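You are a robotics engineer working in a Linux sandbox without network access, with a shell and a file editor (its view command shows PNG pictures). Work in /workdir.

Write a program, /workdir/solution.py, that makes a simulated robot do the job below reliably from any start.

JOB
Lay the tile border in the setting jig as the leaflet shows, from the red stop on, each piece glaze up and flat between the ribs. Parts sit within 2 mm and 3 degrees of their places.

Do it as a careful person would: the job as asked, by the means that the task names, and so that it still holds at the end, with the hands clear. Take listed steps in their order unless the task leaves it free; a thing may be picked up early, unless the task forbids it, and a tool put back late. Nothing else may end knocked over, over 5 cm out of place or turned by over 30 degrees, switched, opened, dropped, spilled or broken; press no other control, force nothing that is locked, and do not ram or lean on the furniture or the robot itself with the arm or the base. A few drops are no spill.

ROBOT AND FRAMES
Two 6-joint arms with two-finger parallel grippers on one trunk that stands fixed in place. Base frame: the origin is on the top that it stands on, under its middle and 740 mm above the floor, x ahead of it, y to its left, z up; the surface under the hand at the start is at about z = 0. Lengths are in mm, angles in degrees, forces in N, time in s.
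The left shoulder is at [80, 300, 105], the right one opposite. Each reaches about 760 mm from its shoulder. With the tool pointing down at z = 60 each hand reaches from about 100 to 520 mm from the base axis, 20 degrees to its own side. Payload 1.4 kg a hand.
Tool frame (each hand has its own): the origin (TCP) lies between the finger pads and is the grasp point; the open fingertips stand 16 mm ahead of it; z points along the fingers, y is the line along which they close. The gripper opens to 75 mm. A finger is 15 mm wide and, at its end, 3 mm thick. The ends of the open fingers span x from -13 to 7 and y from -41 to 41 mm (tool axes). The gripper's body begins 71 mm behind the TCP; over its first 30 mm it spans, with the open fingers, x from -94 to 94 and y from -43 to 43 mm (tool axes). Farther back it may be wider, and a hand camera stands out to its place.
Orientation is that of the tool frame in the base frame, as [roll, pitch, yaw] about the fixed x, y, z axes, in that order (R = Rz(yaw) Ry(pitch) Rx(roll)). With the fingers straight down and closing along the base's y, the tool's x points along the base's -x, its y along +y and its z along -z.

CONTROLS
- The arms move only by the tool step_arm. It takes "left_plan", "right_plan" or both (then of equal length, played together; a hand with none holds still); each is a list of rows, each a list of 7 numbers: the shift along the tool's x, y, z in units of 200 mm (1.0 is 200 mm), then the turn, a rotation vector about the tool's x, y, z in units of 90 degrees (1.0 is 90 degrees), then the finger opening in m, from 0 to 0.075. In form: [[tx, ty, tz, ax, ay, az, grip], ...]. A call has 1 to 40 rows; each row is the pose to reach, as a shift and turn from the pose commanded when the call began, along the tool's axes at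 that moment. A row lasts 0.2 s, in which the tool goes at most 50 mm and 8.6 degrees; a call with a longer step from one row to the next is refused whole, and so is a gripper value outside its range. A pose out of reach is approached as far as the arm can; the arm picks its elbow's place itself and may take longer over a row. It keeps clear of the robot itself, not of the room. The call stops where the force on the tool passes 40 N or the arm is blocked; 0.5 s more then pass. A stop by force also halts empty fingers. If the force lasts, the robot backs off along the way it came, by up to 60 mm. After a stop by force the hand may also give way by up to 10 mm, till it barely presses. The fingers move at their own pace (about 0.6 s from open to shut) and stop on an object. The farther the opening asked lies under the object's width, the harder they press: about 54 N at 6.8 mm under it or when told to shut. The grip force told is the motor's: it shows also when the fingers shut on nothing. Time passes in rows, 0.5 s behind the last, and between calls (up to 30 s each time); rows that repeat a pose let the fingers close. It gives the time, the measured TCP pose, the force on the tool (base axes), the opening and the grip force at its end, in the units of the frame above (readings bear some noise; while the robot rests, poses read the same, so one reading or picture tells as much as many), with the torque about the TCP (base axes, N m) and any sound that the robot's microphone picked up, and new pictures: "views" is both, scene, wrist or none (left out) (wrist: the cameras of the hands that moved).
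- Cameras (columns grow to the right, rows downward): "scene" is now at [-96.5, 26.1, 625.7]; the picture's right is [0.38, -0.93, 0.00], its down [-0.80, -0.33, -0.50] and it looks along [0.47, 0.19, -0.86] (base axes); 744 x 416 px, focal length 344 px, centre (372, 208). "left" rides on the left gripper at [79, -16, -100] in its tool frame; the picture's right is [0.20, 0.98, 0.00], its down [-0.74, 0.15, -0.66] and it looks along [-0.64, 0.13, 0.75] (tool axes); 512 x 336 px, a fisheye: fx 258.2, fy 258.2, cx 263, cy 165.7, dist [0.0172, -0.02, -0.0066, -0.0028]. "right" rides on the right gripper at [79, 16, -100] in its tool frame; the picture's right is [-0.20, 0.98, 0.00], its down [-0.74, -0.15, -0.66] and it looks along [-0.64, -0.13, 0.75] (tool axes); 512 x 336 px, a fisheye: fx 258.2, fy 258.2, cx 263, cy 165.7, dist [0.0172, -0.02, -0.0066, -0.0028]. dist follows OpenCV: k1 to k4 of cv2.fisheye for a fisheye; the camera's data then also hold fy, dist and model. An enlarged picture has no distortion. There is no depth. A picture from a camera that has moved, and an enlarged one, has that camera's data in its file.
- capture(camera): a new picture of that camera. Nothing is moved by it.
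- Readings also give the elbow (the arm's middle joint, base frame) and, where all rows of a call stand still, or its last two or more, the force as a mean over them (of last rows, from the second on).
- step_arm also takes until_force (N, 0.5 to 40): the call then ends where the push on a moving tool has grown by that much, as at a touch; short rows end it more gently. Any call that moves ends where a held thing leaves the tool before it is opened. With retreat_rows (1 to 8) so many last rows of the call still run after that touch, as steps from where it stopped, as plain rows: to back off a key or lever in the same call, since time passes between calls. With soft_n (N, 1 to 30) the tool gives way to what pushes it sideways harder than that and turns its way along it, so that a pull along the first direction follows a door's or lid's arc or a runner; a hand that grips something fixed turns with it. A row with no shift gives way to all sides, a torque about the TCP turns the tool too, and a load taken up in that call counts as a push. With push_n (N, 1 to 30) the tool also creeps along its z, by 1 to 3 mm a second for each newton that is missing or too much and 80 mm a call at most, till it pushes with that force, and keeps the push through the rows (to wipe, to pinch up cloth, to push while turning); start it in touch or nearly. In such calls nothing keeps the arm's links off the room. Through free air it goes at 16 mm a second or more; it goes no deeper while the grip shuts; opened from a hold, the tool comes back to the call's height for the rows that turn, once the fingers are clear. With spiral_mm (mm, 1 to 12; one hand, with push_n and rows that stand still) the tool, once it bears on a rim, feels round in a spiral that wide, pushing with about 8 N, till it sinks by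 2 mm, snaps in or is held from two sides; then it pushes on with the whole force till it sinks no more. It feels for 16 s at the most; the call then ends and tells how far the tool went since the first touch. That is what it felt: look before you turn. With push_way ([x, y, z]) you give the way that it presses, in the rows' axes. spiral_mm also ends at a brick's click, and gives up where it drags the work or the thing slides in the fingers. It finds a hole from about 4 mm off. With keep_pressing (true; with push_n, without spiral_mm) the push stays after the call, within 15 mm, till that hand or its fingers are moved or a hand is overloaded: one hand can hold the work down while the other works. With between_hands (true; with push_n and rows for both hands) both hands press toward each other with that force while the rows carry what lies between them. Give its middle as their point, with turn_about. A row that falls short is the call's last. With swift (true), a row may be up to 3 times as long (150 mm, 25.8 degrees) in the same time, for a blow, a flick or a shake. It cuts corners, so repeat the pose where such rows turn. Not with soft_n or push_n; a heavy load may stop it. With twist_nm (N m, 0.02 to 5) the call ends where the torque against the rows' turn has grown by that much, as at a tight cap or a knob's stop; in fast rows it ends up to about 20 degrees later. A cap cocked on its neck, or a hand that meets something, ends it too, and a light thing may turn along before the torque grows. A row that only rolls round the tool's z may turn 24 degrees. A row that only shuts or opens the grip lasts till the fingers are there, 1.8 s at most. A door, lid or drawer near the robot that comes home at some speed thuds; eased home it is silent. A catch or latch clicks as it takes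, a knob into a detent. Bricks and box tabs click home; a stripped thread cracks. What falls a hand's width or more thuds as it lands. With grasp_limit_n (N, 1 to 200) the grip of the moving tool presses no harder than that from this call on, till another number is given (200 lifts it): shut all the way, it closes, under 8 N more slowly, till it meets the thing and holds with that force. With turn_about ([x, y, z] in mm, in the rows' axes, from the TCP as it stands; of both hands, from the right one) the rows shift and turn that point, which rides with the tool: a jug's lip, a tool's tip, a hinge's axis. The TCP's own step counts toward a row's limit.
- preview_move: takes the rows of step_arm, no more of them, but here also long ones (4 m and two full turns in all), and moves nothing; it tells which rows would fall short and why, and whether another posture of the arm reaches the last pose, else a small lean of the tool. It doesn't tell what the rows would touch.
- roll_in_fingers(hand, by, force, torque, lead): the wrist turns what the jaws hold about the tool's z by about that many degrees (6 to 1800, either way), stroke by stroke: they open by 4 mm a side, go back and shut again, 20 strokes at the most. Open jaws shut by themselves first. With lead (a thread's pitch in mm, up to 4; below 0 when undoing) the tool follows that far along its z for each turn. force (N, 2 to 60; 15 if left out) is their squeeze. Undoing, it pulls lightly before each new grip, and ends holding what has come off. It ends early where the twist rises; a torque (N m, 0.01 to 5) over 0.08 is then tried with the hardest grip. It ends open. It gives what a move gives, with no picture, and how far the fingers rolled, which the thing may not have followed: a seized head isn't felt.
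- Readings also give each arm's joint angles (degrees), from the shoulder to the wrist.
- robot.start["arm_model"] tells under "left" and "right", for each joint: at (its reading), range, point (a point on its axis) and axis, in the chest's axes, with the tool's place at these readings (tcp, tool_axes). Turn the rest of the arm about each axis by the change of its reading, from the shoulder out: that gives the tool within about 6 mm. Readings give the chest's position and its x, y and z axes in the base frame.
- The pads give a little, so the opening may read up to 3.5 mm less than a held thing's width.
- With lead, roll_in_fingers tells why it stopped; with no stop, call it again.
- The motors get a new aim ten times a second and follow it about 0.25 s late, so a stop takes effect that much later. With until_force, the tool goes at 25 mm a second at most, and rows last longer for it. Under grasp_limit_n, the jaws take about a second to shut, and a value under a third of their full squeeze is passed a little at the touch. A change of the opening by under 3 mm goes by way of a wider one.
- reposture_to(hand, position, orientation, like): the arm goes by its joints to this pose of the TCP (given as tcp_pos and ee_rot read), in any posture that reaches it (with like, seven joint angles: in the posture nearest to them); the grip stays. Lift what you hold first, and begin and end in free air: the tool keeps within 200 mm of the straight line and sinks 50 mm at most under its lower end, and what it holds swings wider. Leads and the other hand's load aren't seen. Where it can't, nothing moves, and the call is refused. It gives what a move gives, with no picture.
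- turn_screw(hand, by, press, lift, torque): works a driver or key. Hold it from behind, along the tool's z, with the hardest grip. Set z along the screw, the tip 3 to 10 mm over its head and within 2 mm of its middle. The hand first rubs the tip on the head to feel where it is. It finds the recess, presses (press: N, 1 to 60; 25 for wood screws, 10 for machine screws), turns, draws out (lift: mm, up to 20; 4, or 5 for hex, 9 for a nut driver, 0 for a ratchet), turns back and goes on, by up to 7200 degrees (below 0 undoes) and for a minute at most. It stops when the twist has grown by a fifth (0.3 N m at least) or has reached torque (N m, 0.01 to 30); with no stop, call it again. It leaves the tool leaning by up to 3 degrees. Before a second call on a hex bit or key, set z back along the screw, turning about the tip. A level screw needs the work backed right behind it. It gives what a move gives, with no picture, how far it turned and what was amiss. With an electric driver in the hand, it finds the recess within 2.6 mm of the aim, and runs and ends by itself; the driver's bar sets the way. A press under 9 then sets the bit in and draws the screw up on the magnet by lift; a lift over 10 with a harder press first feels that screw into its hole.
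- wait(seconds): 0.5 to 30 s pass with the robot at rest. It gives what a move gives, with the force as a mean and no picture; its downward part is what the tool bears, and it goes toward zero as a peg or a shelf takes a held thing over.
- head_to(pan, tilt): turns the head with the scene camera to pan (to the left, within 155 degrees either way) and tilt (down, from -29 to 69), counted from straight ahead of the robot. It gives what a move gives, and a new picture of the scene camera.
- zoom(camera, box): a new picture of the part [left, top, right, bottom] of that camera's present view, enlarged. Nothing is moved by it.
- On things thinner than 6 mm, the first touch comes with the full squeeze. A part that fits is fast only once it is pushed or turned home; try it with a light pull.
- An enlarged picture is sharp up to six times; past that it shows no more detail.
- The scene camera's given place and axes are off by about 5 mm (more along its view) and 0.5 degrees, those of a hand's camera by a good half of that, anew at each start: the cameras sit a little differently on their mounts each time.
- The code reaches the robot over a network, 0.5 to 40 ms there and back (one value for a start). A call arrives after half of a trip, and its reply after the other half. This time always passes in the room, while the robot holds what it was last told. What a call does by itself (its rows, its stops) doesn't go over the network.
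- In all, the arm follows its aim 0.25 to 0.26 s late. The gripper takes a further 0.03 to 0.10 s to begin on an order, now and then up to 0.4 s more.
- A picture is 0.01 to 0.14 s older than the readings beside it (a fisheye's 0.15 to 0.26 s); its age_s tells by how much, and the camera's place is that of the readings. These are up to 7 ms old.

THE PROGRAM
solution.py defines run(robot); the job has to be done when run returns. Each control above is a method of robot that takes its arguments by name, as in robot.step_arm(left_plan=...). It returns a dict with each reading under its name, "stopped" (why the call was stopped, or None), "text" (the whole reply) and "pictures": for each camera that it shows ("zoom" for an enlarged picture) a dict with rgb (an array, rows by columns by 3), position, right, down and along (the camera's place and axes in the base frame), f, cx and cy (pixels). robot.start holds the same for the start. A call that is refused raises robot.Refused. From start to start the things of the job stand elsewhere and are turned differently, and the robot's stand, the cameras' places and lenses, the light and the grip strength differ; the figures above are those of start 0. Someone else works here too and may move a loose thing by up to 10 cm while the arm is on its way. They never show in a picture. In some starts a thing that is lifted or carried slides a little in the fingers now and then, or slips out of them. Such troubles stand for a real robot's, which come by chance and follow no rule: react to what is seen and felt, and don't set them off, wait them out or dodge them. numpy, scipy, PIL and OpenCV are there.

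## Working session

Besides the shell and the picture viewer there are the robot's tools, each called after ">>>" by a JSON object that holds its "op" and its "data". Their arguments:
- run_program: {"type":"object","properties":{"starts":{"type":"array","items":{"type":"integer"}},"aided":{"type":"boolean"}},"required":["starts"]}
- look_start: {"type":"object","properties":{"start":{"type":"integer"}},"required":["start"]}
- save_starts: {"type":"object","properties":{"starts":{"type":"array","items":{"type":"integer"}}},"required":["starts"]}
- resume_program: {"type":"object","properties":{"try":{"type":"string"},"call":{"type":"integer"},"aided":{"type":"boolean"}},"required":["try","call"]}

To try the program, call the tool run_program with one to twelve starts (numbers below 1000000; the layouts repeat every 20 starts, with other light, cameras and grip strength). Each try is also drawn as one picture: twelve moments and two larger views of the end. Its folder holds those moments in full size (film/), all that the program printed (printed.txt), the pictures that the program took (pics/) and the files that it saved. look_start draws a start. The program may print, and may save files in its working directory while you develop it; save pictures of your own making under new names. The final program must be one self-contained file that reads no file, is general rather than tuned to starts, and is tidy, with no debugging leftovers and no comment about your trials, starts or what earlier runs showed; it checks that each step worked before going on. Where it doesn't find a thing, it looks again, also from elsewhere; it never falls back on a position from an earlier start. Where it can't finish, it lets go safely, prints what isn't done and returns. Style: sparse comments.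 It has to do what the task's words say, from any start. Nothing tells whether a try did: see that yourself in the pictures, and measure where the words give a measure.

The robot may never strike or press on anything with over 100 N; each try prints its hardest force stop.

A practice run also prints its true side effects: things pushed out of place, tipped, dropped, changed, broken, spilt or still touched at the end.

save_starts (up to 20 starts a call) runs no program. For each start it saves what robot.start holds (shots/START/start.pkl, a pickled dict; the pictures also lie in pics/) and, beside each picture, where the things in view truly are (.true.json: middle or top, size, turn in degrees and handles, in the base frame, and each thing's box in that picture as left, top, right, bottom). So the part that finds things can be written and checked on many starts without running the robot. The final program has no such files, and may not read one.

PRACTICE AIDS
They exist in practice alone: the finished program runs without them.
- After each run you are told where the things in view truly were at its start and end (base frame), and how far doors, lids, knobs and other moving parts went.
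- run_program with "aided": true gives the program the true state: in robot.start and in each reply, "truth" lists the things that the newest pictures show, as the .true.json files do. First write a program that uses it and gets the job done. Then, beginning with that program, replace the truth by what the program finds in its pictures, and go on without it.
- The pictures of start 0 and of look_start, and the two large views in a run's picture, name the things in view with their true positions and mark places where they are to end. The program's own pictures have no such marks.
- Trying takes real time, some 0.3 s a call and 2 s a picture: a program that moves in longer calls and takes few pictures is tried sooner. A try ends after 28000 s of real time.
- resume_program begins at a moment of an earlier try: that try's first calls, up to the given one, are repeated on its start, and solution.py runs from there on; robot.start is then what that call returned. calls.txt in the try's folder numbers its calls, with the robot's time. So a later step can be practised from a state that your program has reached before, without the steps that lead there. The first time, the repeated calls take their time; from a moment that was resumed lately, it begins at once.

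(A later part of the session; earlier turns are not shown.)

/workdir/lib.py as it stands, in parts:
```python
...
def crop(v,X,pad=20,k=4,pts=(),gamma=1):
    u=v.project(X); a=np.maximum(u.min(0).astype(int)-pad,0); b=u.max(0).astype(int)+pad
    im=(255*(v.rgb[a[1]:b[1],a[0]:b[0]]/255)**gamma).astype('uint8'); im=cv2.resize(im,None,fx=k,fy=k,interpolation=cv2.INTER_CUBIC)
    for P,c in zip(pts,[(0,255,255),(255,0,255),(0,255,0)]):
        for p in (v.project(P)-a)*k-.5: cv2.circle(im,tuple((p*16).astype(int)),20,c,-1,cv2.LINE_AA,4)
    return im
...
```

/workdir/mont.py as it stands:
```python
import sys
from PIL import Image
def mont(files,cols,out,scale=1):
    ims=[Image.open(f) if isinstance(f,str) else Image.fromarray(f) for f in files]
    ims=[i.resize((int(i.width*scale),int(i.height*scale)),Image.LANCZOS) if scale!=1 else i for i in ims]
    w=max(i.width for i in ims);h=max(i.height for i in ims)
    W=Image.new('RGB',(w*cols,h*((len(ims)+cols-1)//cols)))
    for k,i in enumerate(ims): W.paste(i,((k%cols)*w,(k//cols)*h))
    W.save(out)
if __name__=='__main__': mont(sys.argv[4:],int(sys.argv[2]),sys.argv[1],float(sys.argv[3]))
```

>>> {"op": "run_program", "data": {"starts": [1,2,3,5,6,8,9,12,14,17], "aided": true}}

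```text
start 1: the program ran to its end; ended at 753 s after 368 calls; force stops 0; side effects: none; picture: runs/018_start1/film.png
truly, at the start (base frame, mm): setting jig middle [363.0, 100.0, 16.0], turned -2.0 degrees; blue narrow tile middle [275.0, 430.0, 10.0], turned -84.0 degrees; white square tile middle [365.0, 535.0, 10.0], turned -91.0 degrees; orange narrow tile middle [470.0, -67.0, 10.0], turned -81.0 degrees; green square tile middle [270.0, 530.0, 10.0], turned -82.0 degrees; orange narrow tile middle [467.0, 456.0, 10.0], turned -62.0 degrees; white square tile middle [271.0, -74.0, 10.0], turned 48.0 degrees; blue narrow tile middle [400.0, -76.0, 10.0], turned -79.0 degrees; green square tile middle [369.0, 440.0, 10.0], turned -88.0 degrees; black pencil liner middle [380.0, -156.0, 15.0], turned 7.0 degrees; black pencil liner middle [387.0, -210.0, 15.0], turned 7.0 degrees; grey trim tray middle [379.0, -144.0, 7.0], turned -83.0 degrees; white narrow tile middle [338.0, -89.0, 10.0], turned 7.0 degrees; grey tile tray middle [367.0, 490.0, 7.0], turned -87.0 degrees; red t-shirt middle [670.0, -231.0, 34.0]; grey square tile middle [460.0, 539.0, 10.0], turned -90.0 degrees
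truly, at the end (base frame, mm): setting jig middle [363.0, 100.0, 16.0], turned -2.0 degrees; blue narrow tile middle [221.0, 105.0, 28.0], turned 178.0 degrees; white square tile middle [415.0, 99.0, 28.0], turned -92.0 degrees; orange narrow tile middle [376.0, 100.0, 28.0], turned 178.0 degrees; green square tile middle [337.0, 101.0, 28.0], turned 179.0 degrees; orange narrow tile middle [299.0, 102.0, 28.0], turned 179.0 degrees; white square tile middle [260.0, 104.0, 28.0], turned 88.0 degrees; blue narrow tile middle [454.0, 97.0, 28.0], turned -3.0 degrees; green square tile middle [493.0, 96.0, 28.0], turned -92.0 degrees; black pencil liner middle [380.0, -156.0, 15.0], turned 7.0 degrees; black pencil liner middle [387.0, -210.0, 15.0], turned 7.0 degrees
Looking again: the black liner is not where it was.
Looking again: the black liner is not where it was.
Looking again: the black liner is not where it was.
Looking again: the black liner is not where it was.
Not laid: [8, 9]

start 2: the program ran to its end; ended at 728 s after 358 calls; force stops 0; side effects: none; picture: runs/018_start2/film.png
truly, at the start (base frame, mm): setting jig middle [323.0, 105.0, 16.0], turned 23.0 degrees; blue narrow tile middle [228.0, 469.0, 10.0], turned -89.0 degrees; white square tile middle [327.0, 566.0, 10.0], turned -96.0 degrees; orange narrow tile middle [412.0, -97.0, 10.0], turned -7.0 degrees; green square tile middle [244.0, 585.0, 10.0], turned -145.0 degrees; orange narrow tile middle [437.0, 462.0, 10.0], turned 115.0 degrees; white square tile middle [216.0, -95.0, 10.0], turned -97.0 degrees; blue narrow tile middle [346.0, -101.0, 10.0], turned -90.0 degrees; green square tile middle [306.0, 492.0, 10.0], turned 38.0 degrees; black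 pencil liner middle [311.0, -176.0, 15.0], turned -4.0 degrees; black pencil liner middle [307.0, -230.0, 15.0], turned -4.0 degrees; grey trim tray middle [312.0, -164.0, 7.0], turned -94.0 degrees; grey tile tray middle [325.0, 521.0, 7.0], turned -92.0 degrees; red t-shirt middle [620.0, -231.0, 34.0]; white narrow tile middle [282.0, -102.0, 10.0], turned -4.0 degrees; grey square tile middle [422.0, 563.0, 10.0], turned -95.0 degrees
truly, at the end (base frame, mm): setting jig middle [323.0, 105.0, 16.0], turned 23.0 degrees; blue narrow tile middle [192.0, 49.0, 28.0], turned 23.0 degrees; white square tile middle [228.0, 65.0, 28.0], turned 113.0 degrees; orange narrow tile middle [336.0, 110.0, 28.0], turned 23.0 degrees; green square tile middle [442.0, 156.0, 28.0], turned -157.0 degrees; orange narrow tile middle [264.0, 80.0, 28.0], turned -157.0 degrees; white square tile middle [371.0, 126.0, 28.0], turned 23.0 degrees; blue narrow tile middle [407.0, 141.0, 28.0], turned 23.0 degrees; green square tile middle [300.0, 95.0, 28.0], turned -67.0 degrees; black pencil liner middle [311.0, -176.0, 15.0], turned -4.0 degrees; black pencil liner middle [307.0, -230.0, 15.0], turned -4.0 degrees
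Looking again: the black liner is not where it was.
Looking again: the black liner is not where it was.
Looking again: the black liner is not where it was.
Looking again: the black liner is not where it was.
Not laid: [8, 9]

start 3: the program ran to its end; ended at 976 s after 484 calls; force stops 0; side effects: none; picture: runs/018_start3/film.png
truly, at the start (base frame, mm): setting jig middle [370.0, 160.0, 16.0], turned -90.0 degrees; blue narrow tile middle [271.0, 496.0, 10.0], turned -99.0 degrees; white square tile middle [385.0, 574.0, 10.0], turned -106.0 degrees; orange narrow tile middle [459.0, -93.0, 10.0], turned -91.0 degrees; green square tile middle [292.0, 594.0, 10.0], turned -97.0 degrees; orange narrow tile middle [457.0, 456.0, 10.0], turned -104.0 degrees; white square tile middle [259.0, -86.0, 10.0], turned -96.0 degrees; blue narrow tile middle [389.0, -90.0, 10.0], turned -89.0 degrees; green square tile middle [373.0, 459.0, 10.0], turned 32.0 degrees; black pencil liner middle [355.0, -165.0, 15.0], turned -3.0 degrees; black pencil liner middle [352.0, -219.0, 15.0], turned -3.0 degrees; grey trim tray middle [356.0, -153.0, 7.0], turned -93.0 degrees; white narrow tile middle [325.0, -91.0, 10.0], turned -3.0 degrees; grey tile tray middle [375.0, 530.0, 7.0], turned -102.0 degrees; red t-shirt middle [670.0, -231.0, 34.0]; grey square tile middle [478.0, 554.0, 10.0], turned -105.0 degrees
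truly, at the end (base frame, mm): setting jig middle [370.0, 160.0, 16.0], turned -90.0 degrees; blue narrow tile middle [370.0, 302.0, 28.0], turned -90.0 degrees; white square tile middle [370.0, 263.0, 28.0], turned -90.0 degrees; orange narrow tile middle [370.0, 147.0, 28.0], turned -90.0 degrees; green square tile middle [370.0, 30.0, 28.0], turned 90.0 degrees; orange narrow tile middle [370.0, 224.0, 28.0], turned -90.0 degrees; white square tile middle [370.0, 108.0, 28.0], turned -90.0 degrees; blue narrow tile middle [370.0, 69.0, 28.0], turned -90.0 degrees; green square tile middle [370.0, 186.0, 28.0], turned 0.0 degrees; black pencil liner middle [354.0, -165.0, 15.0], turned -3.0 degrees; black pencil liner middle [352.0, -219.0, 15.0], turned -3.0 degrees
Looking again: the black liner is not where it was.
Looking again: the black liner is not where it was.
Looking again: the black liner is not where it was.
Looking again: the black liner cannot be made out in the fingers.
Not laid: [8, 9]

start 5: the program ran to its end; ended at 886 s after 497 calls; force stops 0; side effects: none; picture: runs/018_start5/film.png
truly, at the start (base frame, mm): setting jig middle [326.0, 185.0, 16.0], turned 44.0 degrees; blue narrow tile middle [212.0, 486.0, 10.0], turned -86.0 degrees; white square tile middle [313.0, 610.0, 10.0], turned -179.0 degrees; orange narrow tile middle [425.0, -50.0, 10.0], turned -88.0 degrees; green square tile middle [210.0, 586.0, 10.0], turned -84.0 degrees; orange narrow tile middle [408.0, 481.0, 10.0], turned -170.0 degrees; white square tile middle [225.0, -53.0, 10.0], turned -93.0 degrees; blue narrow tile middle [355.0, -50.0, 10.0], turned -86.0 degrees; green square tile middle [307.0, 493.0, 10.0], turned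 -90.0 degrees; black pencil liner middle [325.0, -127.0, 15.0], turned 0.0 degrees; black pencil liner middle [340.0, -309.0, 11.0], turned -158.0 degrees; grey tile tray middle [306.0, 543.0, 7.0], turned -89.0 degrees; grey trim tray middle [325.0, -115.0, 7.0], turned -90.0 degrees; grey square tile middle [400.0, 590.0, 10.0], turned -92.0 degrees; red t-shirt middle [620.0, -181.0, 34.0]; white narrow tile middle [291.0, -55.0, 10.0], turned 0.0 degrees
truly, at the end (base frame, mm): setting jig middle [326.0, 185.0, 16.0], turned 44.0 degrees; blue narrow tile middle [224.0, 86.0, 28.0], turned 44.0 degrees; white square tile middle [363.0, 221.0, 28.0], turned 134.0 degrees; orange narrow tile middle [335.0, 194.0, 28.0], turned 44.0 degrees; green square tile middle [420.0, 275.0, 28.0], turned -137.0 degrees; orange narrow tile middle [280.0, 140.0, 28.0], turned 43.0 degrees; white square tile middle [251.0, 113.0, 28.0], turned 134.0 degrees; blue narrow tile middle [392.0, 248.0, 28.0], turned 44.0 degrees; green square tile middle [307.0, 167.0, 28.0], turned 44.0 degrees; black pencil liner middle [351.0, 159.0, 33.0], turned 44.0 degrees; black pencil liner middle [340.0, -309.0, 11.0], turned -158.0 degrees
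Looking again: the black liner is not in the fingers.
Looking again: no black liner is in sight and in reach.
Looking again: no black liner is in sight and in reach.
Looking again: no black liner is in sight and in reach.
Looking again: no black liner is in sight and in reach.
Not laid: [9]

start 6: the program ran to its end; ended at 160 s after 50 calls; force stops 0; side effects: none; picture: runs/018_start6/film.png
truly, at the start (base frame, mm): setting jig middle [370.0, -280.0, 16.0], turned 167.0 degrees; blue narrow tile middle [249.0, 36.0, 10.0], turned -90.0 degrees; white square tile middle [333.0, 156.0, 10.0], turned 49.0 degrees; orange narrow tile middle [449.0, -476.0, 10.0], turned 20.0 degrees; green square tile middle [254.0, 136.0, 10.0], turned -88.0 degrees; orange narrow tile middle [424.0, 23.0, 10.0], turned 33.0 degrees; white square tile middle [260.0, -493.0, 10.0], turned -88.0 degrees; blue narrow tile middle [389.0, -477.0, 10.0], turned -81.0 degrees; green square tile middle [334.0, 31.0, 10.0], turned 0.0 degrees; black pencil liner middle [367.0, -557.0, 15.0], turned 5.0 degrees; black pencil liner middle [372.0, -611.0, 15.0], turned 5.0 degrees; grey square tile middle [443.0, 127.0, 10.0], turned -96.0 degrees; white narrow tile middle [326.0, -489.0, 10.0], turned 5.0 degrees; grey trim tray middle [366.0, -545.0, 7.0], turned -85.0 degrees; grey tile tray middle [346.0, 86.0, 7.0], turned -93.0 degrees; yellow t-shirt middle [660.0, 151.0, 34.0]
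truly, at the end (base frame, mm): setting jig middle [370.0, -280.0, 16.0], turned 167.0 degrees; blue narrow tile middle [249.0, 36.0, 10.0], turned -90.0 degrees; white square tile middle [333.0, 156.0, 10.0], turned 49.0 degrees; orange narrow tile middle [449.0, -476.0, 10.0], turned 20.0 degrees; green square tile middle [254.0, 136.0, 10.0], turned -88.0 degrees; orange narrow tile middle [424.0, 23.0, 10.0], turned 33.0 degrees; white square tile middle [260.0, -493.0, 10.0], turned -88.0 degrees; blue narrow tile middle [389.0, -477.0, 10.0], turned -81.0 degrees; green square tile middle [334.0, 31.0, 10.0], turned 0.0 degrees; black pencil liner middle [367.0, -557.0, 15.0], turned 5.0 degrees; black pencil liner middle [372.0, -611.0, 15.0], turned 5.0 degrees
Looking again: the hand met something on its way.
Looking again: the hand met something on its way.
Looking again: the hand met something on its way.
Looking again: the hand met something on its way.
Not laid: [0, 1, 2, 3, 4, 5, 6, 7, 8, 9]

start 8: the program ran to its end; ended at 845 s after 412 calls; force stops 0; side effects: none; picture: runs/018_start8/film.png
truly, at the start (base frame, mm): setting jig middle [381.0, 171.0, 16.0], turned 105.0 degrees; blue narrow tile middle [281.0, 472.0, 10.0], turned -86.0 degrees; white square tile middle [371.0, 562.0, 10.0], turned 21.0 degrees; orange narrow tile middle [497.0, -82.0, 10.0], turned -91.0 degrees; green square tile middle [279.0, 572.0, 10.0], turned -84.0 degrees; orange narrow tile middle [471.0, 475.0, 10.0], turned -91.0 degrees; white square tile middle [278.0, -89.0, 10.0], turned -91.0 degrees; blue narrow tile middle [394.0, -79.0, 10.0], turned 18.0 degrees; green square tile middle [376.0, 478.0, 10.0], turned -90.0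 degrees; black pencil liner middle [380.0, -160.0, 15.0], turned 2.0 degrees; black pencil liner middle [382.0, -214.0, 15.0], turned 2.0 degrees; grey trim tray middle [380.0, -148.0, 7.0], turned -88.0 degrees; grey tile tray middle [375.0, 528.0, 7.0], turned -89.0 degrees; white narrow tile middle [344.0, -89.0, 10.0], turned 2.0 degrees; red t-shirt middle [670.0, -231.0, 34.0]; grey square tile middle [469.0, 575.0, 10.0], turned -92.0 degrees
truly, at the end (base frame, mm): setting jig middle [381.0, 171.0, 16.0], turned 105.0 degrees; blue narrow tile middle [418.0, 34.0, 28.0], turned 106.0 degrees; white square tile middle [408.0, 72.0, 28.0], turned -75.0 degrees; orange narrow tile middle [378.0, 184.0, 28.0], turned 105.0 degrees; green square tile middle [387.0, 146.0, 28.0], turned -165.0 degrees; orange narrow tile middle [398.0, 109.0, 28.0], turned -74.0 degrees; white square tile middle [367.0, 221.0, 28.0], turned -75.0 degrees; blue narrow tile middle [357.0, 259.0, 28.0], turned 105.0 degrees; green square tile middle [347.0, 296.0, 28.0], turned 105.0 degrees; black pencil liner middle [299.0, -6.0, 31.0], turned 17.0 degrees; black pencil liner middle [382.0, -214.0, 15.0], turned 2.0 degrees
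Looking again: the hand met something on its way.
Looking again: the black liner is not where it was.
Looking again: the black liner is not where it was.
Looking again: the black liner is not where it was.
Not laid: [8, 9]

start 9: the program ran to its end; ended at 962 s after 494 calls; force stops 0; side effects: none; picture: runs/018_start9/film.png
truly, at the start (base frame, mm): setting jig middle [382.0, 190.0, 16.0], turned 28.0 degrees; blue narrow tile middle [279.0, 502.0, 10.0], turned -88.0 degrees; white square tile middle [397.0, 615.0, 10.0], turned 70.0 degrees; orange narrow tile middle [475.0, -46.0, 10.0], turned -88.0 degrees; green square tile middle [282.0, 602.0, 10.0], turned -86.0 degrees; orange narrow tile middle [472.0, 481.0, 10.0], turned -68.0 degrees; white square tile middle [275.0, -49.0, 10.0], turned -93.0 degrees; blue narrow tile middle [405.0, -46.0, 10.0], turned -86.0 degrees; green square tile middle [374.0, 504.0, 10.0], turned -92.0 degrees; black pencil liner middle [375.0, -123.0, 15.0], turned 0.0 degrees; black pencil liner middle [375.0, -177.0, 15.0], turned 0.0 degrees; grey tile tray middle [376.0, 554.0, 7.0], turned -91.0 degrees; grey trim tray middle [375.0, -111.0, 7.0], turned -90.0 degrees; white narrow tile middle [341.0, -51.0, 10.0], turned 0.0 degrees; grey square tile middle [472.0, 597.0, 10.0], turned -94.0 degrees; red t-shirt middle [670.0, -181.0, 34.0]
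truly, at the end (base frame, mm): setting jig middle [382.0, 190.0, 16.0], turned 28.0 degrees; blue narrow tile middle [257.0, 122.0, 28.0], turned 28.0 degrees; white square tile middle [428.0, 215.0, 28.0], turned 28.0 degrees; orange narrow tile middle [394.0, 197.0, 28.0], turned 28.0 degrees; green square tile middle [496.0, 251.0, 28.0], turned -152.0 degrees; orange narrow tile middle [325.0, 159.0, 28.0], turned 28.0 degrees; white square tile middle [291.0, 141.0, 28.0], turned 118.0 degrees; blue narrow tile middle [462.0, 233.0, 28.0], turned 28.0 degrees; green square tile middle [359.0, 178.0, 28.0], turned -151.0 degrees; black pencil liner middle [399.0, 159.0, 33.0], turned 28.0 degrees; black pencil liner middle [375.0, -177.0, 15.0], turned 0.0 degrees
Looking again: the black liner is not where it was.
Looking again: the black liner is not where it was.
Looking again: the black liner is not where it was.
Looking again: the black liner is not where it was.
Not laid: [9]

start 12: the program ran to its end; ended at 886 s after 439 calls; force stops 0; side effects: none; picture: runs/018_start12/film.png
truly, at the start (base frame, mm): setting jig middle [358.0, 181.0, 16.0], turned 160.0 degrees; blue narrow tile middle [252.0, 450.0, 10.0], turned -102.0 degrees; white square tile middle [375.0, 534.0, 10.0], turned -42.0 degrees; orange narrow tile middle [463.0, -97.0, 10.0], turned -87.0 degrees; green square tile middle [278.0, 546.0, 10.0], turned -100.0 degrees; orange narrow tile middle [435.0, 400.0, 10.0], turned -107.0 degrees; white square tile middle [263.0, -102.0, 10.0], turned -92.0 degrees; blue narrow tile middle [391.0, -115.0, 10.0], turned -73.0 degrees; green square tile middle [361.0, 426.0, 10.0], turned 128.0 degrees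; black pencil liner middle [364.0, -175.0, 15.0], turned 1.0 degrees; black pencil liner middle [363.0, -328.0, 11.0], turned 177.0 degrees; grey trim tray middle [363.0, -163.0, 7.0], turned -89.0 degrees; white narrow tile middle [329.0, -104.0, 10.0], turned 1.0 degrees; grey tile tray middle [358.0, 478.0, 7.0], turned -105.0 degrees; red t-shirt middle [670.0, -231.0, 34.0]; grey square tile middle [461.0, 496.0, 10.0], turned -108.0 degrees
truly, at the end (base frame, mm): setting jig middle [358.0, 181.0, 16.0], turned 160.0 degrees; blue narrow tile middle [273.0, 213.0, 28.0], turned 160.0 degrees; white square tile middle [455.0, 146.0, 28.0], turned -110.0 degrees; orange narrow tile middle [346.0, 185.0, 28.0], turned 160.0 degrees; green square tile middle [236.0, 225.0, 28.0], turned -110.0 degrees; orange narrow tile middle [419.0, 158.0, 28.0], turned 160.0 degrees; white square tile middle [309.0, 199.0, 28.0], turned -20.0 degrees; blue narrow tile middle [492.0, 132.0, 28.0], turned -20.0 degrees; green square tile middle [383.0, 172.0, 28.0], turned 70.0 degrees; black pencil liner middle [364.0, -175.0, 15.0], turned 1.0 degrees; black pencil liner middle [363.0, -328.0, 11.0], turned 177.0 degrees
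Looking again: the blue narrow is not where it was.
Looking again: the black liner is not where it was.
Looking again: the black liner is not where it was.
Looking again: the black liner is not where it was.
Looking again: the black liner is not where it was.
Not laid: [8, 9]

start 14: the program ran to its end; ended at 904 s after 435 calls; force stops 0; side effects: none; picture: runs/018_start14/film.png
truly, at the start (base frame, mm): setting jig middle [379.0, 174.0, 16.0], turned 38.0 degrees; blue narrow tile middle [237.0, 473.0, 10.0], turned -99.0 degrees; white square tile middle [350.0, 552.0, 10.0], turned -106.0 degrees; orange narrow tile middle [472.0, -72.0, 10.0], turned -80.0 degrees; green square tile middle [257.0, 571.0, 10.0], turned -97.0 degrees; orange narrow tile middle [423.0, 435.0, 10.0], turned -104.0 degrees; white square tile middle [274.0, -102.0, 10.0], turned -85.0 degrees; blue narrow tile middle [394.0, -64.0, 10.0], turned -82.0 degrees; green square tile middle [342.0, 429.0, 10.0], turned 31.0 degrees; black pencil liner middle [384.0, -162.0, 15.0], turned 8.0 degrees; black pencil liner middle [391.0, -215.0, 15.0], turned 8.0 degrees; grey trim tray middle [382.0, -150.0, 7.0], turned -82.0 degrees; white narrow tile middle [340.0, -95.0, 10.0], turned 8.0 degrees; grey tile tray middle [341.0, 508.0, 7.0], turned -102.0 degrees; grey square tile middle [443.0, 533.0, 10.0], turned -105.0 degrees; red t-shirt middle [670.0, -231.0, 34.0]
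truly, at the end (base frame, mm): setting jig middle [379.0, 174.0, 16.0], turned 38.0 degrees; blue narrow tile middle [267.0, 86.0, 28.0], turned 38.0 degrees; white square tile middle [298.0, 110.0, 28.0], turned 128.0 degrees; orange narrow tile middle [389.0, 182.0, 28.0], turned 38.0 degrees; green square tile middle [481.0, 255.0, 28.0], turned -142.0 degrees; orange narrow tile middle [328.0, 134.0, 28.0], turned 38.0 degrees; white square tile middle [420.0, 206.0, 28.0], turned 128.0 degrees; blue narrow tile middle [450.0, 230.0, 28.0], turned 38.0 degrees; green square tile middle [359.0, 158.0, 28.0], turned -52.0 degrees; black pencil liner middle [384.0, -162.0, 15.0], turned 8.0 degrees; black pencil liner middle [391.0, -215.0, 15.0], turned 8.0 degrees
Looking again: the black liner is not where it was.
Looking again: the black liner is not where it was.
Looking again: the black liner is not where it was.
Looking again: the black liner is not where it was.
Not laid: [8, 9]

start 17: the program ran to its end; ended at 399 s after 181 calls; force stops 0; side effects: none; picture: runs/018_start17/film.png
truly, at the start (base frame, mm): setting jig middle [306.0, 195.0, 16.0], turned -2.0 degrees; blue narrow tile middle [204.0, 506.0, 10.0], turned -94.0 degrees; white square tile middle [302.0, 574.0, 10.0], turned -95.0 degrees; orange narrow tile middle [425.0, -50.0, 10.0], turned -88.0 degrees; green square tile middle [216.0, 605.0, 10.0], turned -92.0 degrees; orange narrow tile middle [393.0, 482.0, 10.0], turned -99.0 degrees; white square tile middle [225.0, -53.0, 10.0], turned -93.0 degrees; blue narrow tile middle [360.0, -32.0, 10.0], turned 40.0 degrees; green square tile middle [299.0, 499.0, 10.0], turned -98.0 degrees; black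 pencil liner middle [325.0, -127.0, 15.0], turned 0.0 degrees; black pencil liner middle [327.0, -277.0, 11.0], turned 5.0 degrees; grey tile tray middle [305.0, 549.0, 7.0], turned -97.0 degrees; grey trim tray middle [325.0, -115.0, 7.0], turned -90.0 degrees; grey square tile middle [405.0, 582.0, 10.0], turned -100.0 degrees; red t-shirt middle [620.0, -181.0, 34.0]; white narrow tile middle [291.0, -55.0, 10.0], turned 0.0 degrees
truly, at the end (base frame, mm): setting jig middle [306.0, 195.0, 16.0], turned -2.0 degrees; blue narrow tile middle [164.0, 200.0, 28.0], turned 178.0 degrees; white square tile middle [302.0, 574.0, 10.0], turned -95.0 degrees; orange narrow tile middle [425.0, -50.0, 10.0], turned -88.0 degrees; green square tile middle [216.0, 605.0, 10.0], turned -92.0 degrees; orange narrow tile middle [390.0, 494.0, 10.0], turned -108.0 degrees; white square tile middle [213.0, -55.0, 10.0], turned -92.0 degrees; blue narrow tile middle [360.0, -32.0, 10.0], turned 41.0 degrees; green square tile middle [299.0, 499.0, 10.0], turned -98.0 degrees; black pencil liner middle [325.0, -127.0, 15.0], turned 0.0 degrees; black pencil liner middle [327.0, -277.0, 11.0], turned 5.0 degrees; grey tile tray middle [305.0, 549.0, 7.0], turned -97.0 degrees
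Looking again: the fingers met something beside the white square.
Looking again: the fingers met something beside the white square.
Looking again: the fingers met something beside the white square.
Looking again: the fingers met something beside the white square.
Not laid: [1, 2, 3, 4, 5, 6, 7, 8, 9]
```

```bash
cd /workdir && echo "--6"; cut -c1-230 runs/018_start6/dbg.txt | head -20; echo "--17"; grep -vE "fit#" runs/018_start17/dbg.txt | cut -c1-200 | sed -n 6,40p; echo; for s in 1 2 3 5 8 9 12 14; do echo "--$s"; grep -E "fit#.* liner|TROUBLE|STOPPED|FEEL|PICK.*liner" runs/018_start$s/dbg.txt | cut -c1-120 | head -7; done
```

```text
--6
[19] survey jig [ 368.15 -280.39] 167 far 548 black liner 370,-614,4; black liner 365,-560,4; white narrow 324,-491,4; white square 257,-495,4; white square 330,154,4; green square 331,28,4; grey square 443,125,4; green square 251
[45] STOPPED step_arm 14 stopped in row 20 (left hand): the arm was blocked (hand on something outside); the commanded pose is now the measured one
[45] TROUBLE the hand met something on its way call 14 pic 0
[56] survey jig [ 367.98 -279.9 ] 167 far 548 black liner 364,-559,4; black liner 370,-614,4; white square 257,-494,4; white narrow 324,-490,4; white square 329,154,4; green square 330,28,4; grey square 442,125,4; green square 250
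[81] STOPPED step_arm 25 stopped in row 20 (left hand): the arm was blocked (hand on something outside); the commanded pose is now the measured one
[81] TROUBLE the hand met something on its way call 25 pic 0
[92] survey jig [ 368.89 -281.34] 167 far 548 black liner 365,-561,4; black liner 373,-619,0; white narrow 325,-492,4; white square 331,154,4; white square 258,-496,4; green square 332,28,4; grey square 444,125,4; green square 252
[117] STOPPED step_arm 36 stopped in row 20 (left hand): the arm was blocked (hand on something outside); the commanded pose is now the measured one
[117] TROUBLE the hand met something on its way call 36 pic 0
[128] survey jig [ 368.56 -280.97] 167 far 548 black liner 370,-615,4; black liner 365,-561,4; white square 331,154,4; white narrow 324,-492,4; white square 258,-496,4; green square 331,28,4; green square 252,135,4; grey square 44
[152] STOPPED step_arm 47 stopped in row 20 (left hand): the arm was blocked (hand on something outside); the commanded pose is now the measured one
[152] TROUBLE the hand met something on its way call 47 pic 0
[160] calls 50 looks 0 real 281 cpu 62
--17
[135] locate_camera True [ 0.6  -1.63 -0.92]
[135] calibrated right mount [ 0.6  -1.63 -0.92] offs [-0.37 -0.04  0.24 -0.72  0.62 -2.28] jig [310.22 194.76  22.01]
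[135] PICK call 49 left blue narrow [205.02 499.71   4.  ] spin 0 tilt 8
[159]   settle True 1 [-0.38  0.73 -1.71 -0.24 -0.14 -0.14]
[161]   touch 0.6 1
[165]   settle True 3 [-0.53 -0.3  -0.9  -0.   -0.1   0.02]
[166] grasped 46.9 hold [0.49 0.   1.2  0.   0.1  0.  ]
[172]   inspect [ 3.64  1.85 25.17 -0.28 -0.13 -0.36] tips 5.6  [-0.2  0.  -0.5 -0.1 -0.  -0.2] TRUE blue narrow tile [3.24 2.14] z[47.0, 59.0] tilt 0
[175]   settle True 2 [ 0.15 -0.05 -0.87 -0.03  0.12 -0.19]
[175]   inspect [-0.09 -0.41 15.91  0.26  0.21  0.33] tips 5.5  [-0.4 -0.4 -0.4  0.1  0.  -0. ] TRUE blue narrow tile [0.28 1.04] z[37.0, 50.0] tilt 0
[177]   settle True 1 [ 0.52 -0.48 -0.83 -0.21  0.21 -0.36]
[181]   settle True 4 [ 0.32  0.14  0.46  0.18 -0.15  0.22]
[182]   sink 1 [ 0.46 -0.81  0.2   0.11 -0.06  0.12]
[182]   INSERT True [-0.46 -0.85  0.86 -0.12 -0.06 -0.11]
[193]   EXAMINE [-0.46 -0.5  -1.6  -0.52  3.11  0.01] [ 0.5  -0.76] TRUE blue narrow tile [0.31 0.04] z[22.0, 34.0] tilt 0
[193] LAID 0 [-0.46 -0.5   0.    0.    0.   -0.01] TRUE blue narrow tile [0.31 0.04] z[22.0, 34.0] tilt 0
[193] PICK call 83 left white square [303.17 568.79   4.  ] spin -90 tilt 0
[215]   settle True 12 [-51.69 -15.89   4.72  -0.43  -0.23   7.14]
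[217]   touch 11.9 1
[217] TROUBLE the fingers met something beside the white square call 99 pic 19
[231] survey jig [310.47 190.82] -2 far 483 black liner 326,-284,0; black liner 323,-132,4; white square 223,-58,4; white narrow 290,-60,4; white square 304,570,4; grey square 415,574,4; green square 
[231] PICK call 108 left white square [223.28 -58.16   4.  ] spin 0 tilt 0
[273]   settle True 12 [30.05 -7.94 -3.69  0.06  0.26  6.27]
[274]   touch 12.7 1
[274] TROUBLE the fingers met something beside the white square call 125 pic 20
[293] survey jig [309.61 189.89] -2 far 483 black liner 325,-284,0; black liner 322,-133,4; white square 217,-59,4; white narrow 289,-60,4; white square 303,569,4; grey square 415,572,4; blue narrow 3
[293] PICK call 135 left white square [217.31 -58.57   4.  ] spin 0 tilt 0
[331]   settle True 12 [30.92 -6.59 -1.83 -0.33  0.01  6.4 ]
[333]   touch 12.8 1
[333] TROUBLE the fingers met something beside the white square call 152 pic 21
[351] survey jig [310.71 190.06] -2 far 483 black liner 326,-284,0; black liner 323,-133,4; white narrow 289,-61,4; white square 211,-61,4; white square 304,569,4; grey square 416,573,4; green square 
[351] PICK call 162 left white square [304.26 569.22   4.  ] spin -90 tilt 8
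[386]   settle True 12 [-51.47 -15.4   13.31   0.56  -0.47   7.2 ]
[389]   touch 10.4 1
[389] TROUBLE the fingers met something beside the white square call 178 pic 22

--1
[598] PICK call 315 right black liner [ 381.47 -160.81    4.  ] spin 0 tilt 16
[620]    fit#61 liner sup 0.60/68 [-3.12  3.65 -1.29 -0.01  0.08 -0.04]
[624]    fit#62 liner sup 0.48/44 [ 0.   -0.1  -0.07 -0.02  0.03  0.08]
[624] TROUBLE the black liner is not where it was call 324 pic 62
[639] PICK call 333 right black liner [ 381.43 -160.89    4.  ] spin 0 tilt 16
[661]    fit#63 liner sup 0.60/67 [-6.03  3.43 -1.87 -0.02  0.08  0.04]
[666]    fit#64 liner sup 0.52/46 [-0.    0.15 -0.1  -0.02  0.01 -0.04]
--2
[596] PICK call 317 right black liner [ 307.56 -177.31    4.  ] spin 180 tilt 16
[617]    fit#61 liner sup 0.43/67 [ 0.01 -4.1  -0.54  0.02  0.01 -0.44]
[617] TROUBLE the black liner is not where it was call 323 pic 61
[629] PICK call 331 right black liner [ 313.1  -177.68    4.  ] spin 180 tilt 16
[651]    fit#62 liner sup 0.45/67 [ 0.02 -4.24 -0.5   0.02 -0.   -0.37]
[651] TROUBLE the black liner is not where it was call 334 pic 62
[664] PICK call 342 right black liner [ 309.94 -232.86    4.  ] spin 180 tilt 24
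--3
[716] PICK call 397 right black liner [ 353.5  -216.65    4.  ] spin 180 tilt 8
[744]    fit#67 liner sup 0.70/66 [ 5.78  0.83 -2.34  0.04 -0.15  0.15]
[750]    fit#68 liner sup 0.42/40 [-0.   -0.41 -0.05  0.01  0.06 -0.17]
[750] TROUBLE the black liner is not where it was call 404 pic 68
[779] PICK call 419 right black liner [ 353.44 -216.73    4.  ] spin 180 tilt 8
[808]    fit#69 liner sup 0.69/67 [ 2.69  0.6  -1.83  0.05 -0.08  0.14]
[812]    fit#70 liner sup 0.41/41 [-0.   -0.6  -0.08  0.02  0.04 -0.07]
--5
[644] PICK call 387 left black liner [ 328.09 -122.58    4.  ] spin 180 tilt 16
[652]    fit#67 liner sup 0.75/59 [ 0.05 -3.86  0.09  0.   -0.   -0.16]
[657]    fit#68 liner sup 0.71/28 [-0.    0.56 -0.04 -0.01  0.01  0.13]
[665] STOPPED step_arm 398 stopped in row 7 (left hand): the held thing left the tool; the commanded pose is now the mea
[665] TROUBLE the black liner is not in the fingers call 398 pic 68
[686] PICK call 409 left black liner [ 319.46 -118.97    4.  ] spin 0 tilt 16
[715]    fit#69 liner sup 0.64/70 [-9.25  5.65 -2.01  0.05  0.08 -0.02]
--8
[631] PICK call 337 left black liner [ 373.62 -153.62    4.  ] spin 180 tilt 24
[643]    fit#64 liner sup 0.88/50 [ -0.   -10.24   0.11   0.     0.07  -0.35]
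[649]    fit#65 liner sup 0.74/31 [ 0.    0.24 -0.03 -0.01  0.01  0.01]
[662] STOPPED step_arm 352 stopped in row 12 (left hand): the held thing left the tool; the commanded pose is now the me
[662] TROUBLE the hand met something on its way call 352 pic 65
[695] PICK call 368 right black liner [ 375.08 -207.68    4.  ] spin 0 tilt 16
[720]    fit#66 liner sup 0.55/69 [ 3.77 -2.98  0.12 -0.    0.01  1.01]
--9
[664] PICK call 368 left black liner [ 371.56 -120.49    4.  ] spin 180 tilt 24
[672]    fit#67 liner sup 0.80/49 [-0.   -3.18  0.08  0.    0.02 -0.07]
[680]    fit#68 liner sup 0.81/27 [ 0.    0.73 -0.05 -0.01  0.    0.01]
[693]    fit#69 liner sup 0.82/57 [-1.62  0.39 -0.5  -0.04 -0.48  0.33]
[693]    fit#69 liner sup 0.81/57 [ 0.22  0.28 -1.51 -0.07 -1.23  0.49]
[700]    fit#71 liner sup 0.84/58 [-2.47  0.3  -0.39 -0.11 -0.19  0.27]
[700]    fit#71 liner sup 0.88/57 [-1.67  0.21 -1.28 -0.15 -0.31  0.32]
--12
[177] TROUBLE the blue narrow is not where it was call 63 pic 14
[665] PICK call 367 right black liner [ 368.2  -329.28    0.  ] spin 180 tilt 0
[689]    fit#66 liner sup 0.94/70 [ 3.65  0.34 -2.28  0.16 -0.3  -0.63]
[694]    fit#67 liner sup 0.54/48 [ 0.15  0.61 -0.13  0.06 -0.12 -0.44]
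[694] TROUBLE the black liner is not where it was call 373 pic 67
[723] PICK call 388 right black liner [ 367.94 -329.32    0.  ] spin 180 tilt 0
[749]    fit#68 liner sup 0.94/71 [ 1.55  0.36 -1.71  0.13 -0.25 -0.57]
--14
[664] PICK call 360 right black liner [ 389.79 -220.13    4.  ] spin 0 tilt 8
[691]    fit#64 liner sup 0.82/68 [-0.41  2.07 -1.12 -0.06  0.13 -0.71]
[698]    fit#65 liner sup 0.30/43 [ 0.    0.12 -0.01 -0.   -0.01 -0.04]
[698] TROUBLE the black liner is not where it was call 368 pic 65
[728] PICK call 383 right black liner [ 389.93 -220.52    4.  ] spin 0 tilt 8
[757]    fit#66 liner sup 0.79/67 [ 1.08  1.93 -1.01 -0.04  0.09 -0.59]
[762]    fit#67 liner sup 0.28/46 [-0.    0.27 -0.03 -0.01 -0.04 -0.14]
```

```bash
cd /workdir && python mont.py v/a.jpg 3 0.8 runs/018_start1/h061.jpg runs/018_start1/h062.jpg runs/018_start2/h061.jpg runs/018_start3/h068.jpg runs/018_start12/h067.jpg runs/018_start14/h065.jpg runs/018_start14/h064.jpg runs/018_start8/h066.jpg runs/018_start5/h068.jpg
```

```text
(no output)
```

View /workdir/v/a.jpg

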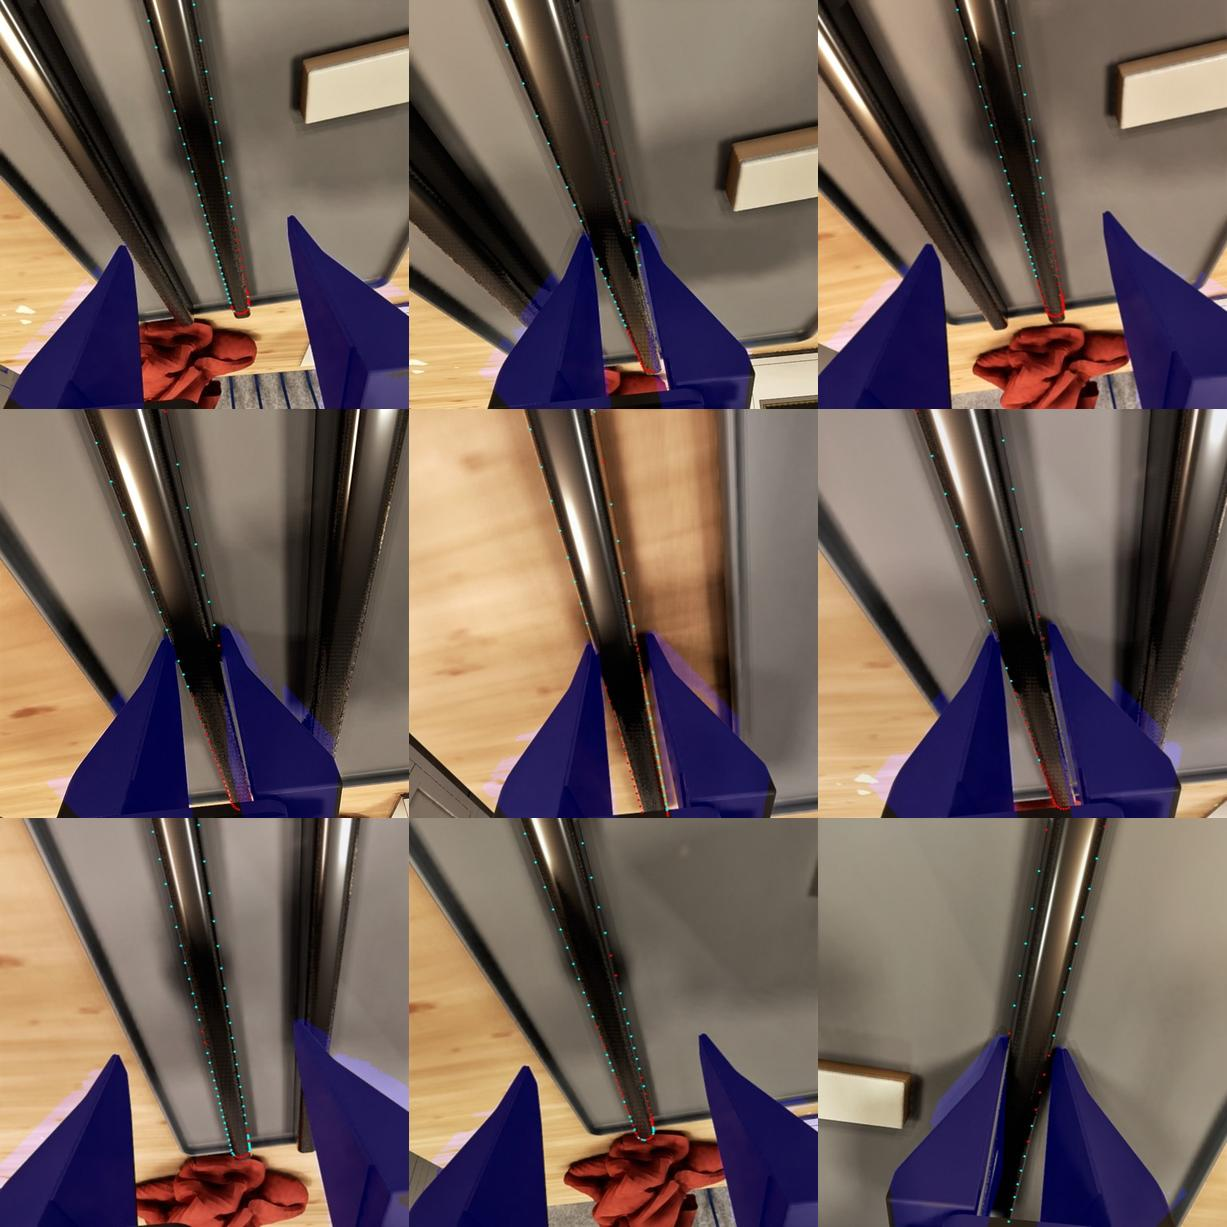

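```bash
cd /workdir && for s in 1 2 3 5 8 9 12 14; do echo "--$s"; grep -E "SLID|INSERT False|FEEL" runs/018_start$s/dbg.txt | cut -c1-190; done; echo; grep -A28 "PICK call 387" runs/018_start5/dbg.txt | grep -v fit# | cut -c1-200 | head -12;  grep -A8 "PICK call 337" runs/018_start8/dbg.txt | grep -v fit# | cut -c1-200; sed -n '394,399p' runs/018_start5/calls.txt | cut -c1-250;  sed -n '348,353p' runs/018_start8/calls.txt | cut -c1-250
```

```text
--1
[524]   inspect [ 4.68  2.01 18.73  0.47  7.09 -1.1 ] tips 4.6 SLID [ 2.7 -0.3 -0.5  0.5  7.8 -0.4] TRUE blue narrow tile [-2.88 -1.93] z[38.0, 50.0] tilt 0
--2
[300]   inspect [-0.68 -0.3  15.3  -0.28  3.71 -0.34] tips 5.4 SLID [-0.7  0.3 -1.2 -0.2  3.9 -0.5] TRUE orange narrow tile [ 1.44 -0.35] z[38.0, 51.0] tilt 1
--3
--5
[256]   INSERT False [-1.19  1.82  5.11  0.69  0.44 -0.21]
[258]   inspect [-0.16  1.56 13.55 -0.26 -2.05 -0.4 ] tips 6.7 SLID [ 0.9  0.3 -1.8 -0.5 -3.6 -0.2] TRUE white square tile [ 0.97 -1.08] z[36.0, 50.0] tilt 2
[323]   INSERT False [-0.25  3.54  5.37  0.49  0.06  0.02]
[621]   INSERT False [ 1.47  0.79  2.89  0.15 -0.24  0.24]
[772]   FEEL ends [-1.22 -0.8 ] TRUE black pencil liner [-0.08 -0.67] z[22.0, 44.0] tilt 0
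--8
--9
[734]   FEEL ends [-1.3 -1.2] TRUE black pencil liner [0.46 0.05] z[22.0, 44.0] tilt 0
--12
--14

[644] PICK call 387 left black liner [ 328.09 -122.58    4.  ] spin 180 tilt 16
[654]   settle True 1 [-0.77 -0.14  0.6   0.06 -0.15 -0.02]
[657]   touch 2.0 1
[661]   settle True 3 [-0.12 -0.6  -0.47 -0.01 -0.06  0.02]
[663] grasped 15.6 hold [ 0.04 -0.    0.76  0.    0.06 -0.  ]
[665] STOPPED step_arm 398 stopped in row 7 (left hand): the held thing left the tool; the commanded pose is now the measured one
[665] TROUBLE the black liner is not in the fingers call 398 pic 68
[686] survey jig [322.32 190.83] 44 far 488 black liner 337,-303,0; black liner 319,-119,4; white narrow 293,-50,4; grey square 396,594,4
[686] PICK call 409 left black liner [ 319.46 -118.97    4.  ] spin 0 tilt 16
[719]   settle True 2 [-0.69  0.23 -1.58 -0.22 -0.07  0.06]
[721]   touch 2.8 1
[724]   settle True 2 [0.04 0.62 0.01 0.21 0.04 0.1 ]
[631] PICK call 337 left black liner [ 373.62 -153.62    4.  ] spin 180 tilt 24
[647]   settle True 2 [-0.09 -0.6   0.83  0.07 -0.17 -0.13]
[649]   touch 0.8 1
[653]   settle True 3 [-0.11  0.21 -0.06 -0.27 -0.05  0.01]
[655] grasped 15.4 hold [-0.01 -0.    0.33 -0.    0.05  0.  ]
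[662] STOPPED step_arm 352 stopped in row 12 (left hand): the held thing left the tool; the commanded pose is now the measured one
[662] TROUBLE the hand met something on its way call 352 pic 65
394 658.8 s step_arm
395 659.9 s step_arm
396 661.0 s step_arm
397 662.8 s step_arm
398 665.2 s step_arm
399 665.9 s reposture_to
348 653.3 s step_arm
349 654.8 s step_arm
350 656.8 s step_arm
351 658.4 s head_to
352 662.5 s step_arm
353 663.3 s reposture_to
```

View /workdir/runs/018_start8/film.png

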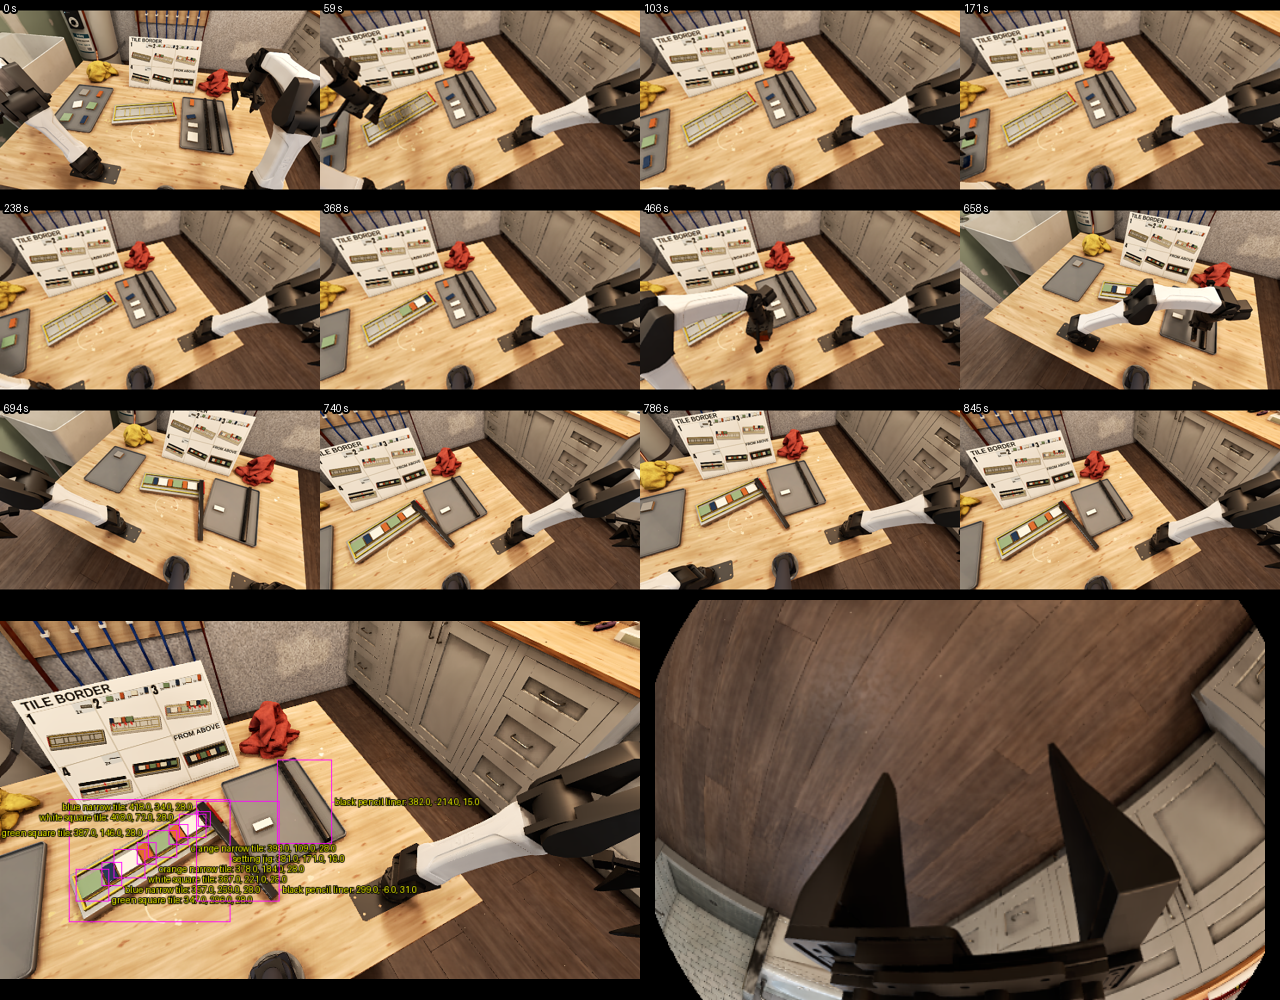

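```bash
cd /workdir && head -8 runs/016_start6/dbg.txt | cut -c1-150; grep -B6 -A1 "left the tool" runs/017_start9/dbg.txt | cut -c1-150; ls runs/018_start6/film; sed -n 8,16p runs/018_start6/calls.txt; python - <<'E'
from PIL import Image
im=Image.open('/workdir/runs/018_start6/film.png'); im.crop((0,0,1280,600)).save('/workdir/v/a.png')
E
```

```text
[679]    fit#62 square sup 0.99/102 [-3.94  3.25 -0.3   0.05  0.02 -0.16]
[683]   settle True 2 [ 0.58 -0.06  0.17 -0.16 -0.02 -0.1 ]
[685]   touch 0.8 1
[685]    fit#63 square sup 0.94/97 [-0.17 -0.29 -0.31  0.03 -0.01 -0.17]
[689]   settle True 3 [-0.94 -0.49 -1.5   0.13 -0.23  0.36]
[691] grasped 46.9 hold [ 1.05 -0.    2.19  0.    0.23 -0.  ]
[693] STOPPED step_arm 356 stopped in row 6 (left hand): the held thing left the tool; the commanded pose is now the measured one
[693] TROUBLE the green square is not in the fingers call 356 pic 63
--
[2459]   inspect [-0.84 -0.4  14.97 -0.5   0.48 -0.14] tips 11.3 TRUE black pencil liner [4.04 0.41] z[30.0, 57.0] tilt 1
[2461]   settle True 1 [-0.31 -0.81 -0.51 -0.09 -0.1   0.03]
[2475]   settle True 12 [ 0.3  -1.16 -2.07  0.32  0.09  0.12]
[2479]   sink 3 [ 0.34 -0.93 -7.73  0.81 -0.23  0.05]
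[2479] TROUBLE the black liner does not go into its place call 1558 pic 231
[2479] PUT call 1558 [146.98  36.32  -0.45]
[2483] STOPPED step_arm 1560 stopped in row 7 (left hand): the held thing left the tool; the commanded pose is now the measured one
[2483] TROUBLE the hand met something on its way call 1560 pic 231
00_0s.png
01_14s.png
02_19s.png
03_45s.png
04_55s.png
05_76s.png
06_81s.png
07_91s.png
08_112s.png
09_127s.png
10_147s.png
11_160s.png
8 17.8 s zoom
9 17.8 s zoom
10 19.4 s head_to
11 19.4 s zoom
12 19.5 s zoom
13 40.0 s step_arm
14 45.0 s step_arm
15 45.8 s reposture_to
16 50.5 s step_armhead: cannot open 'runs/016_start6/dbg.txt' for reading: No such file or directory
```

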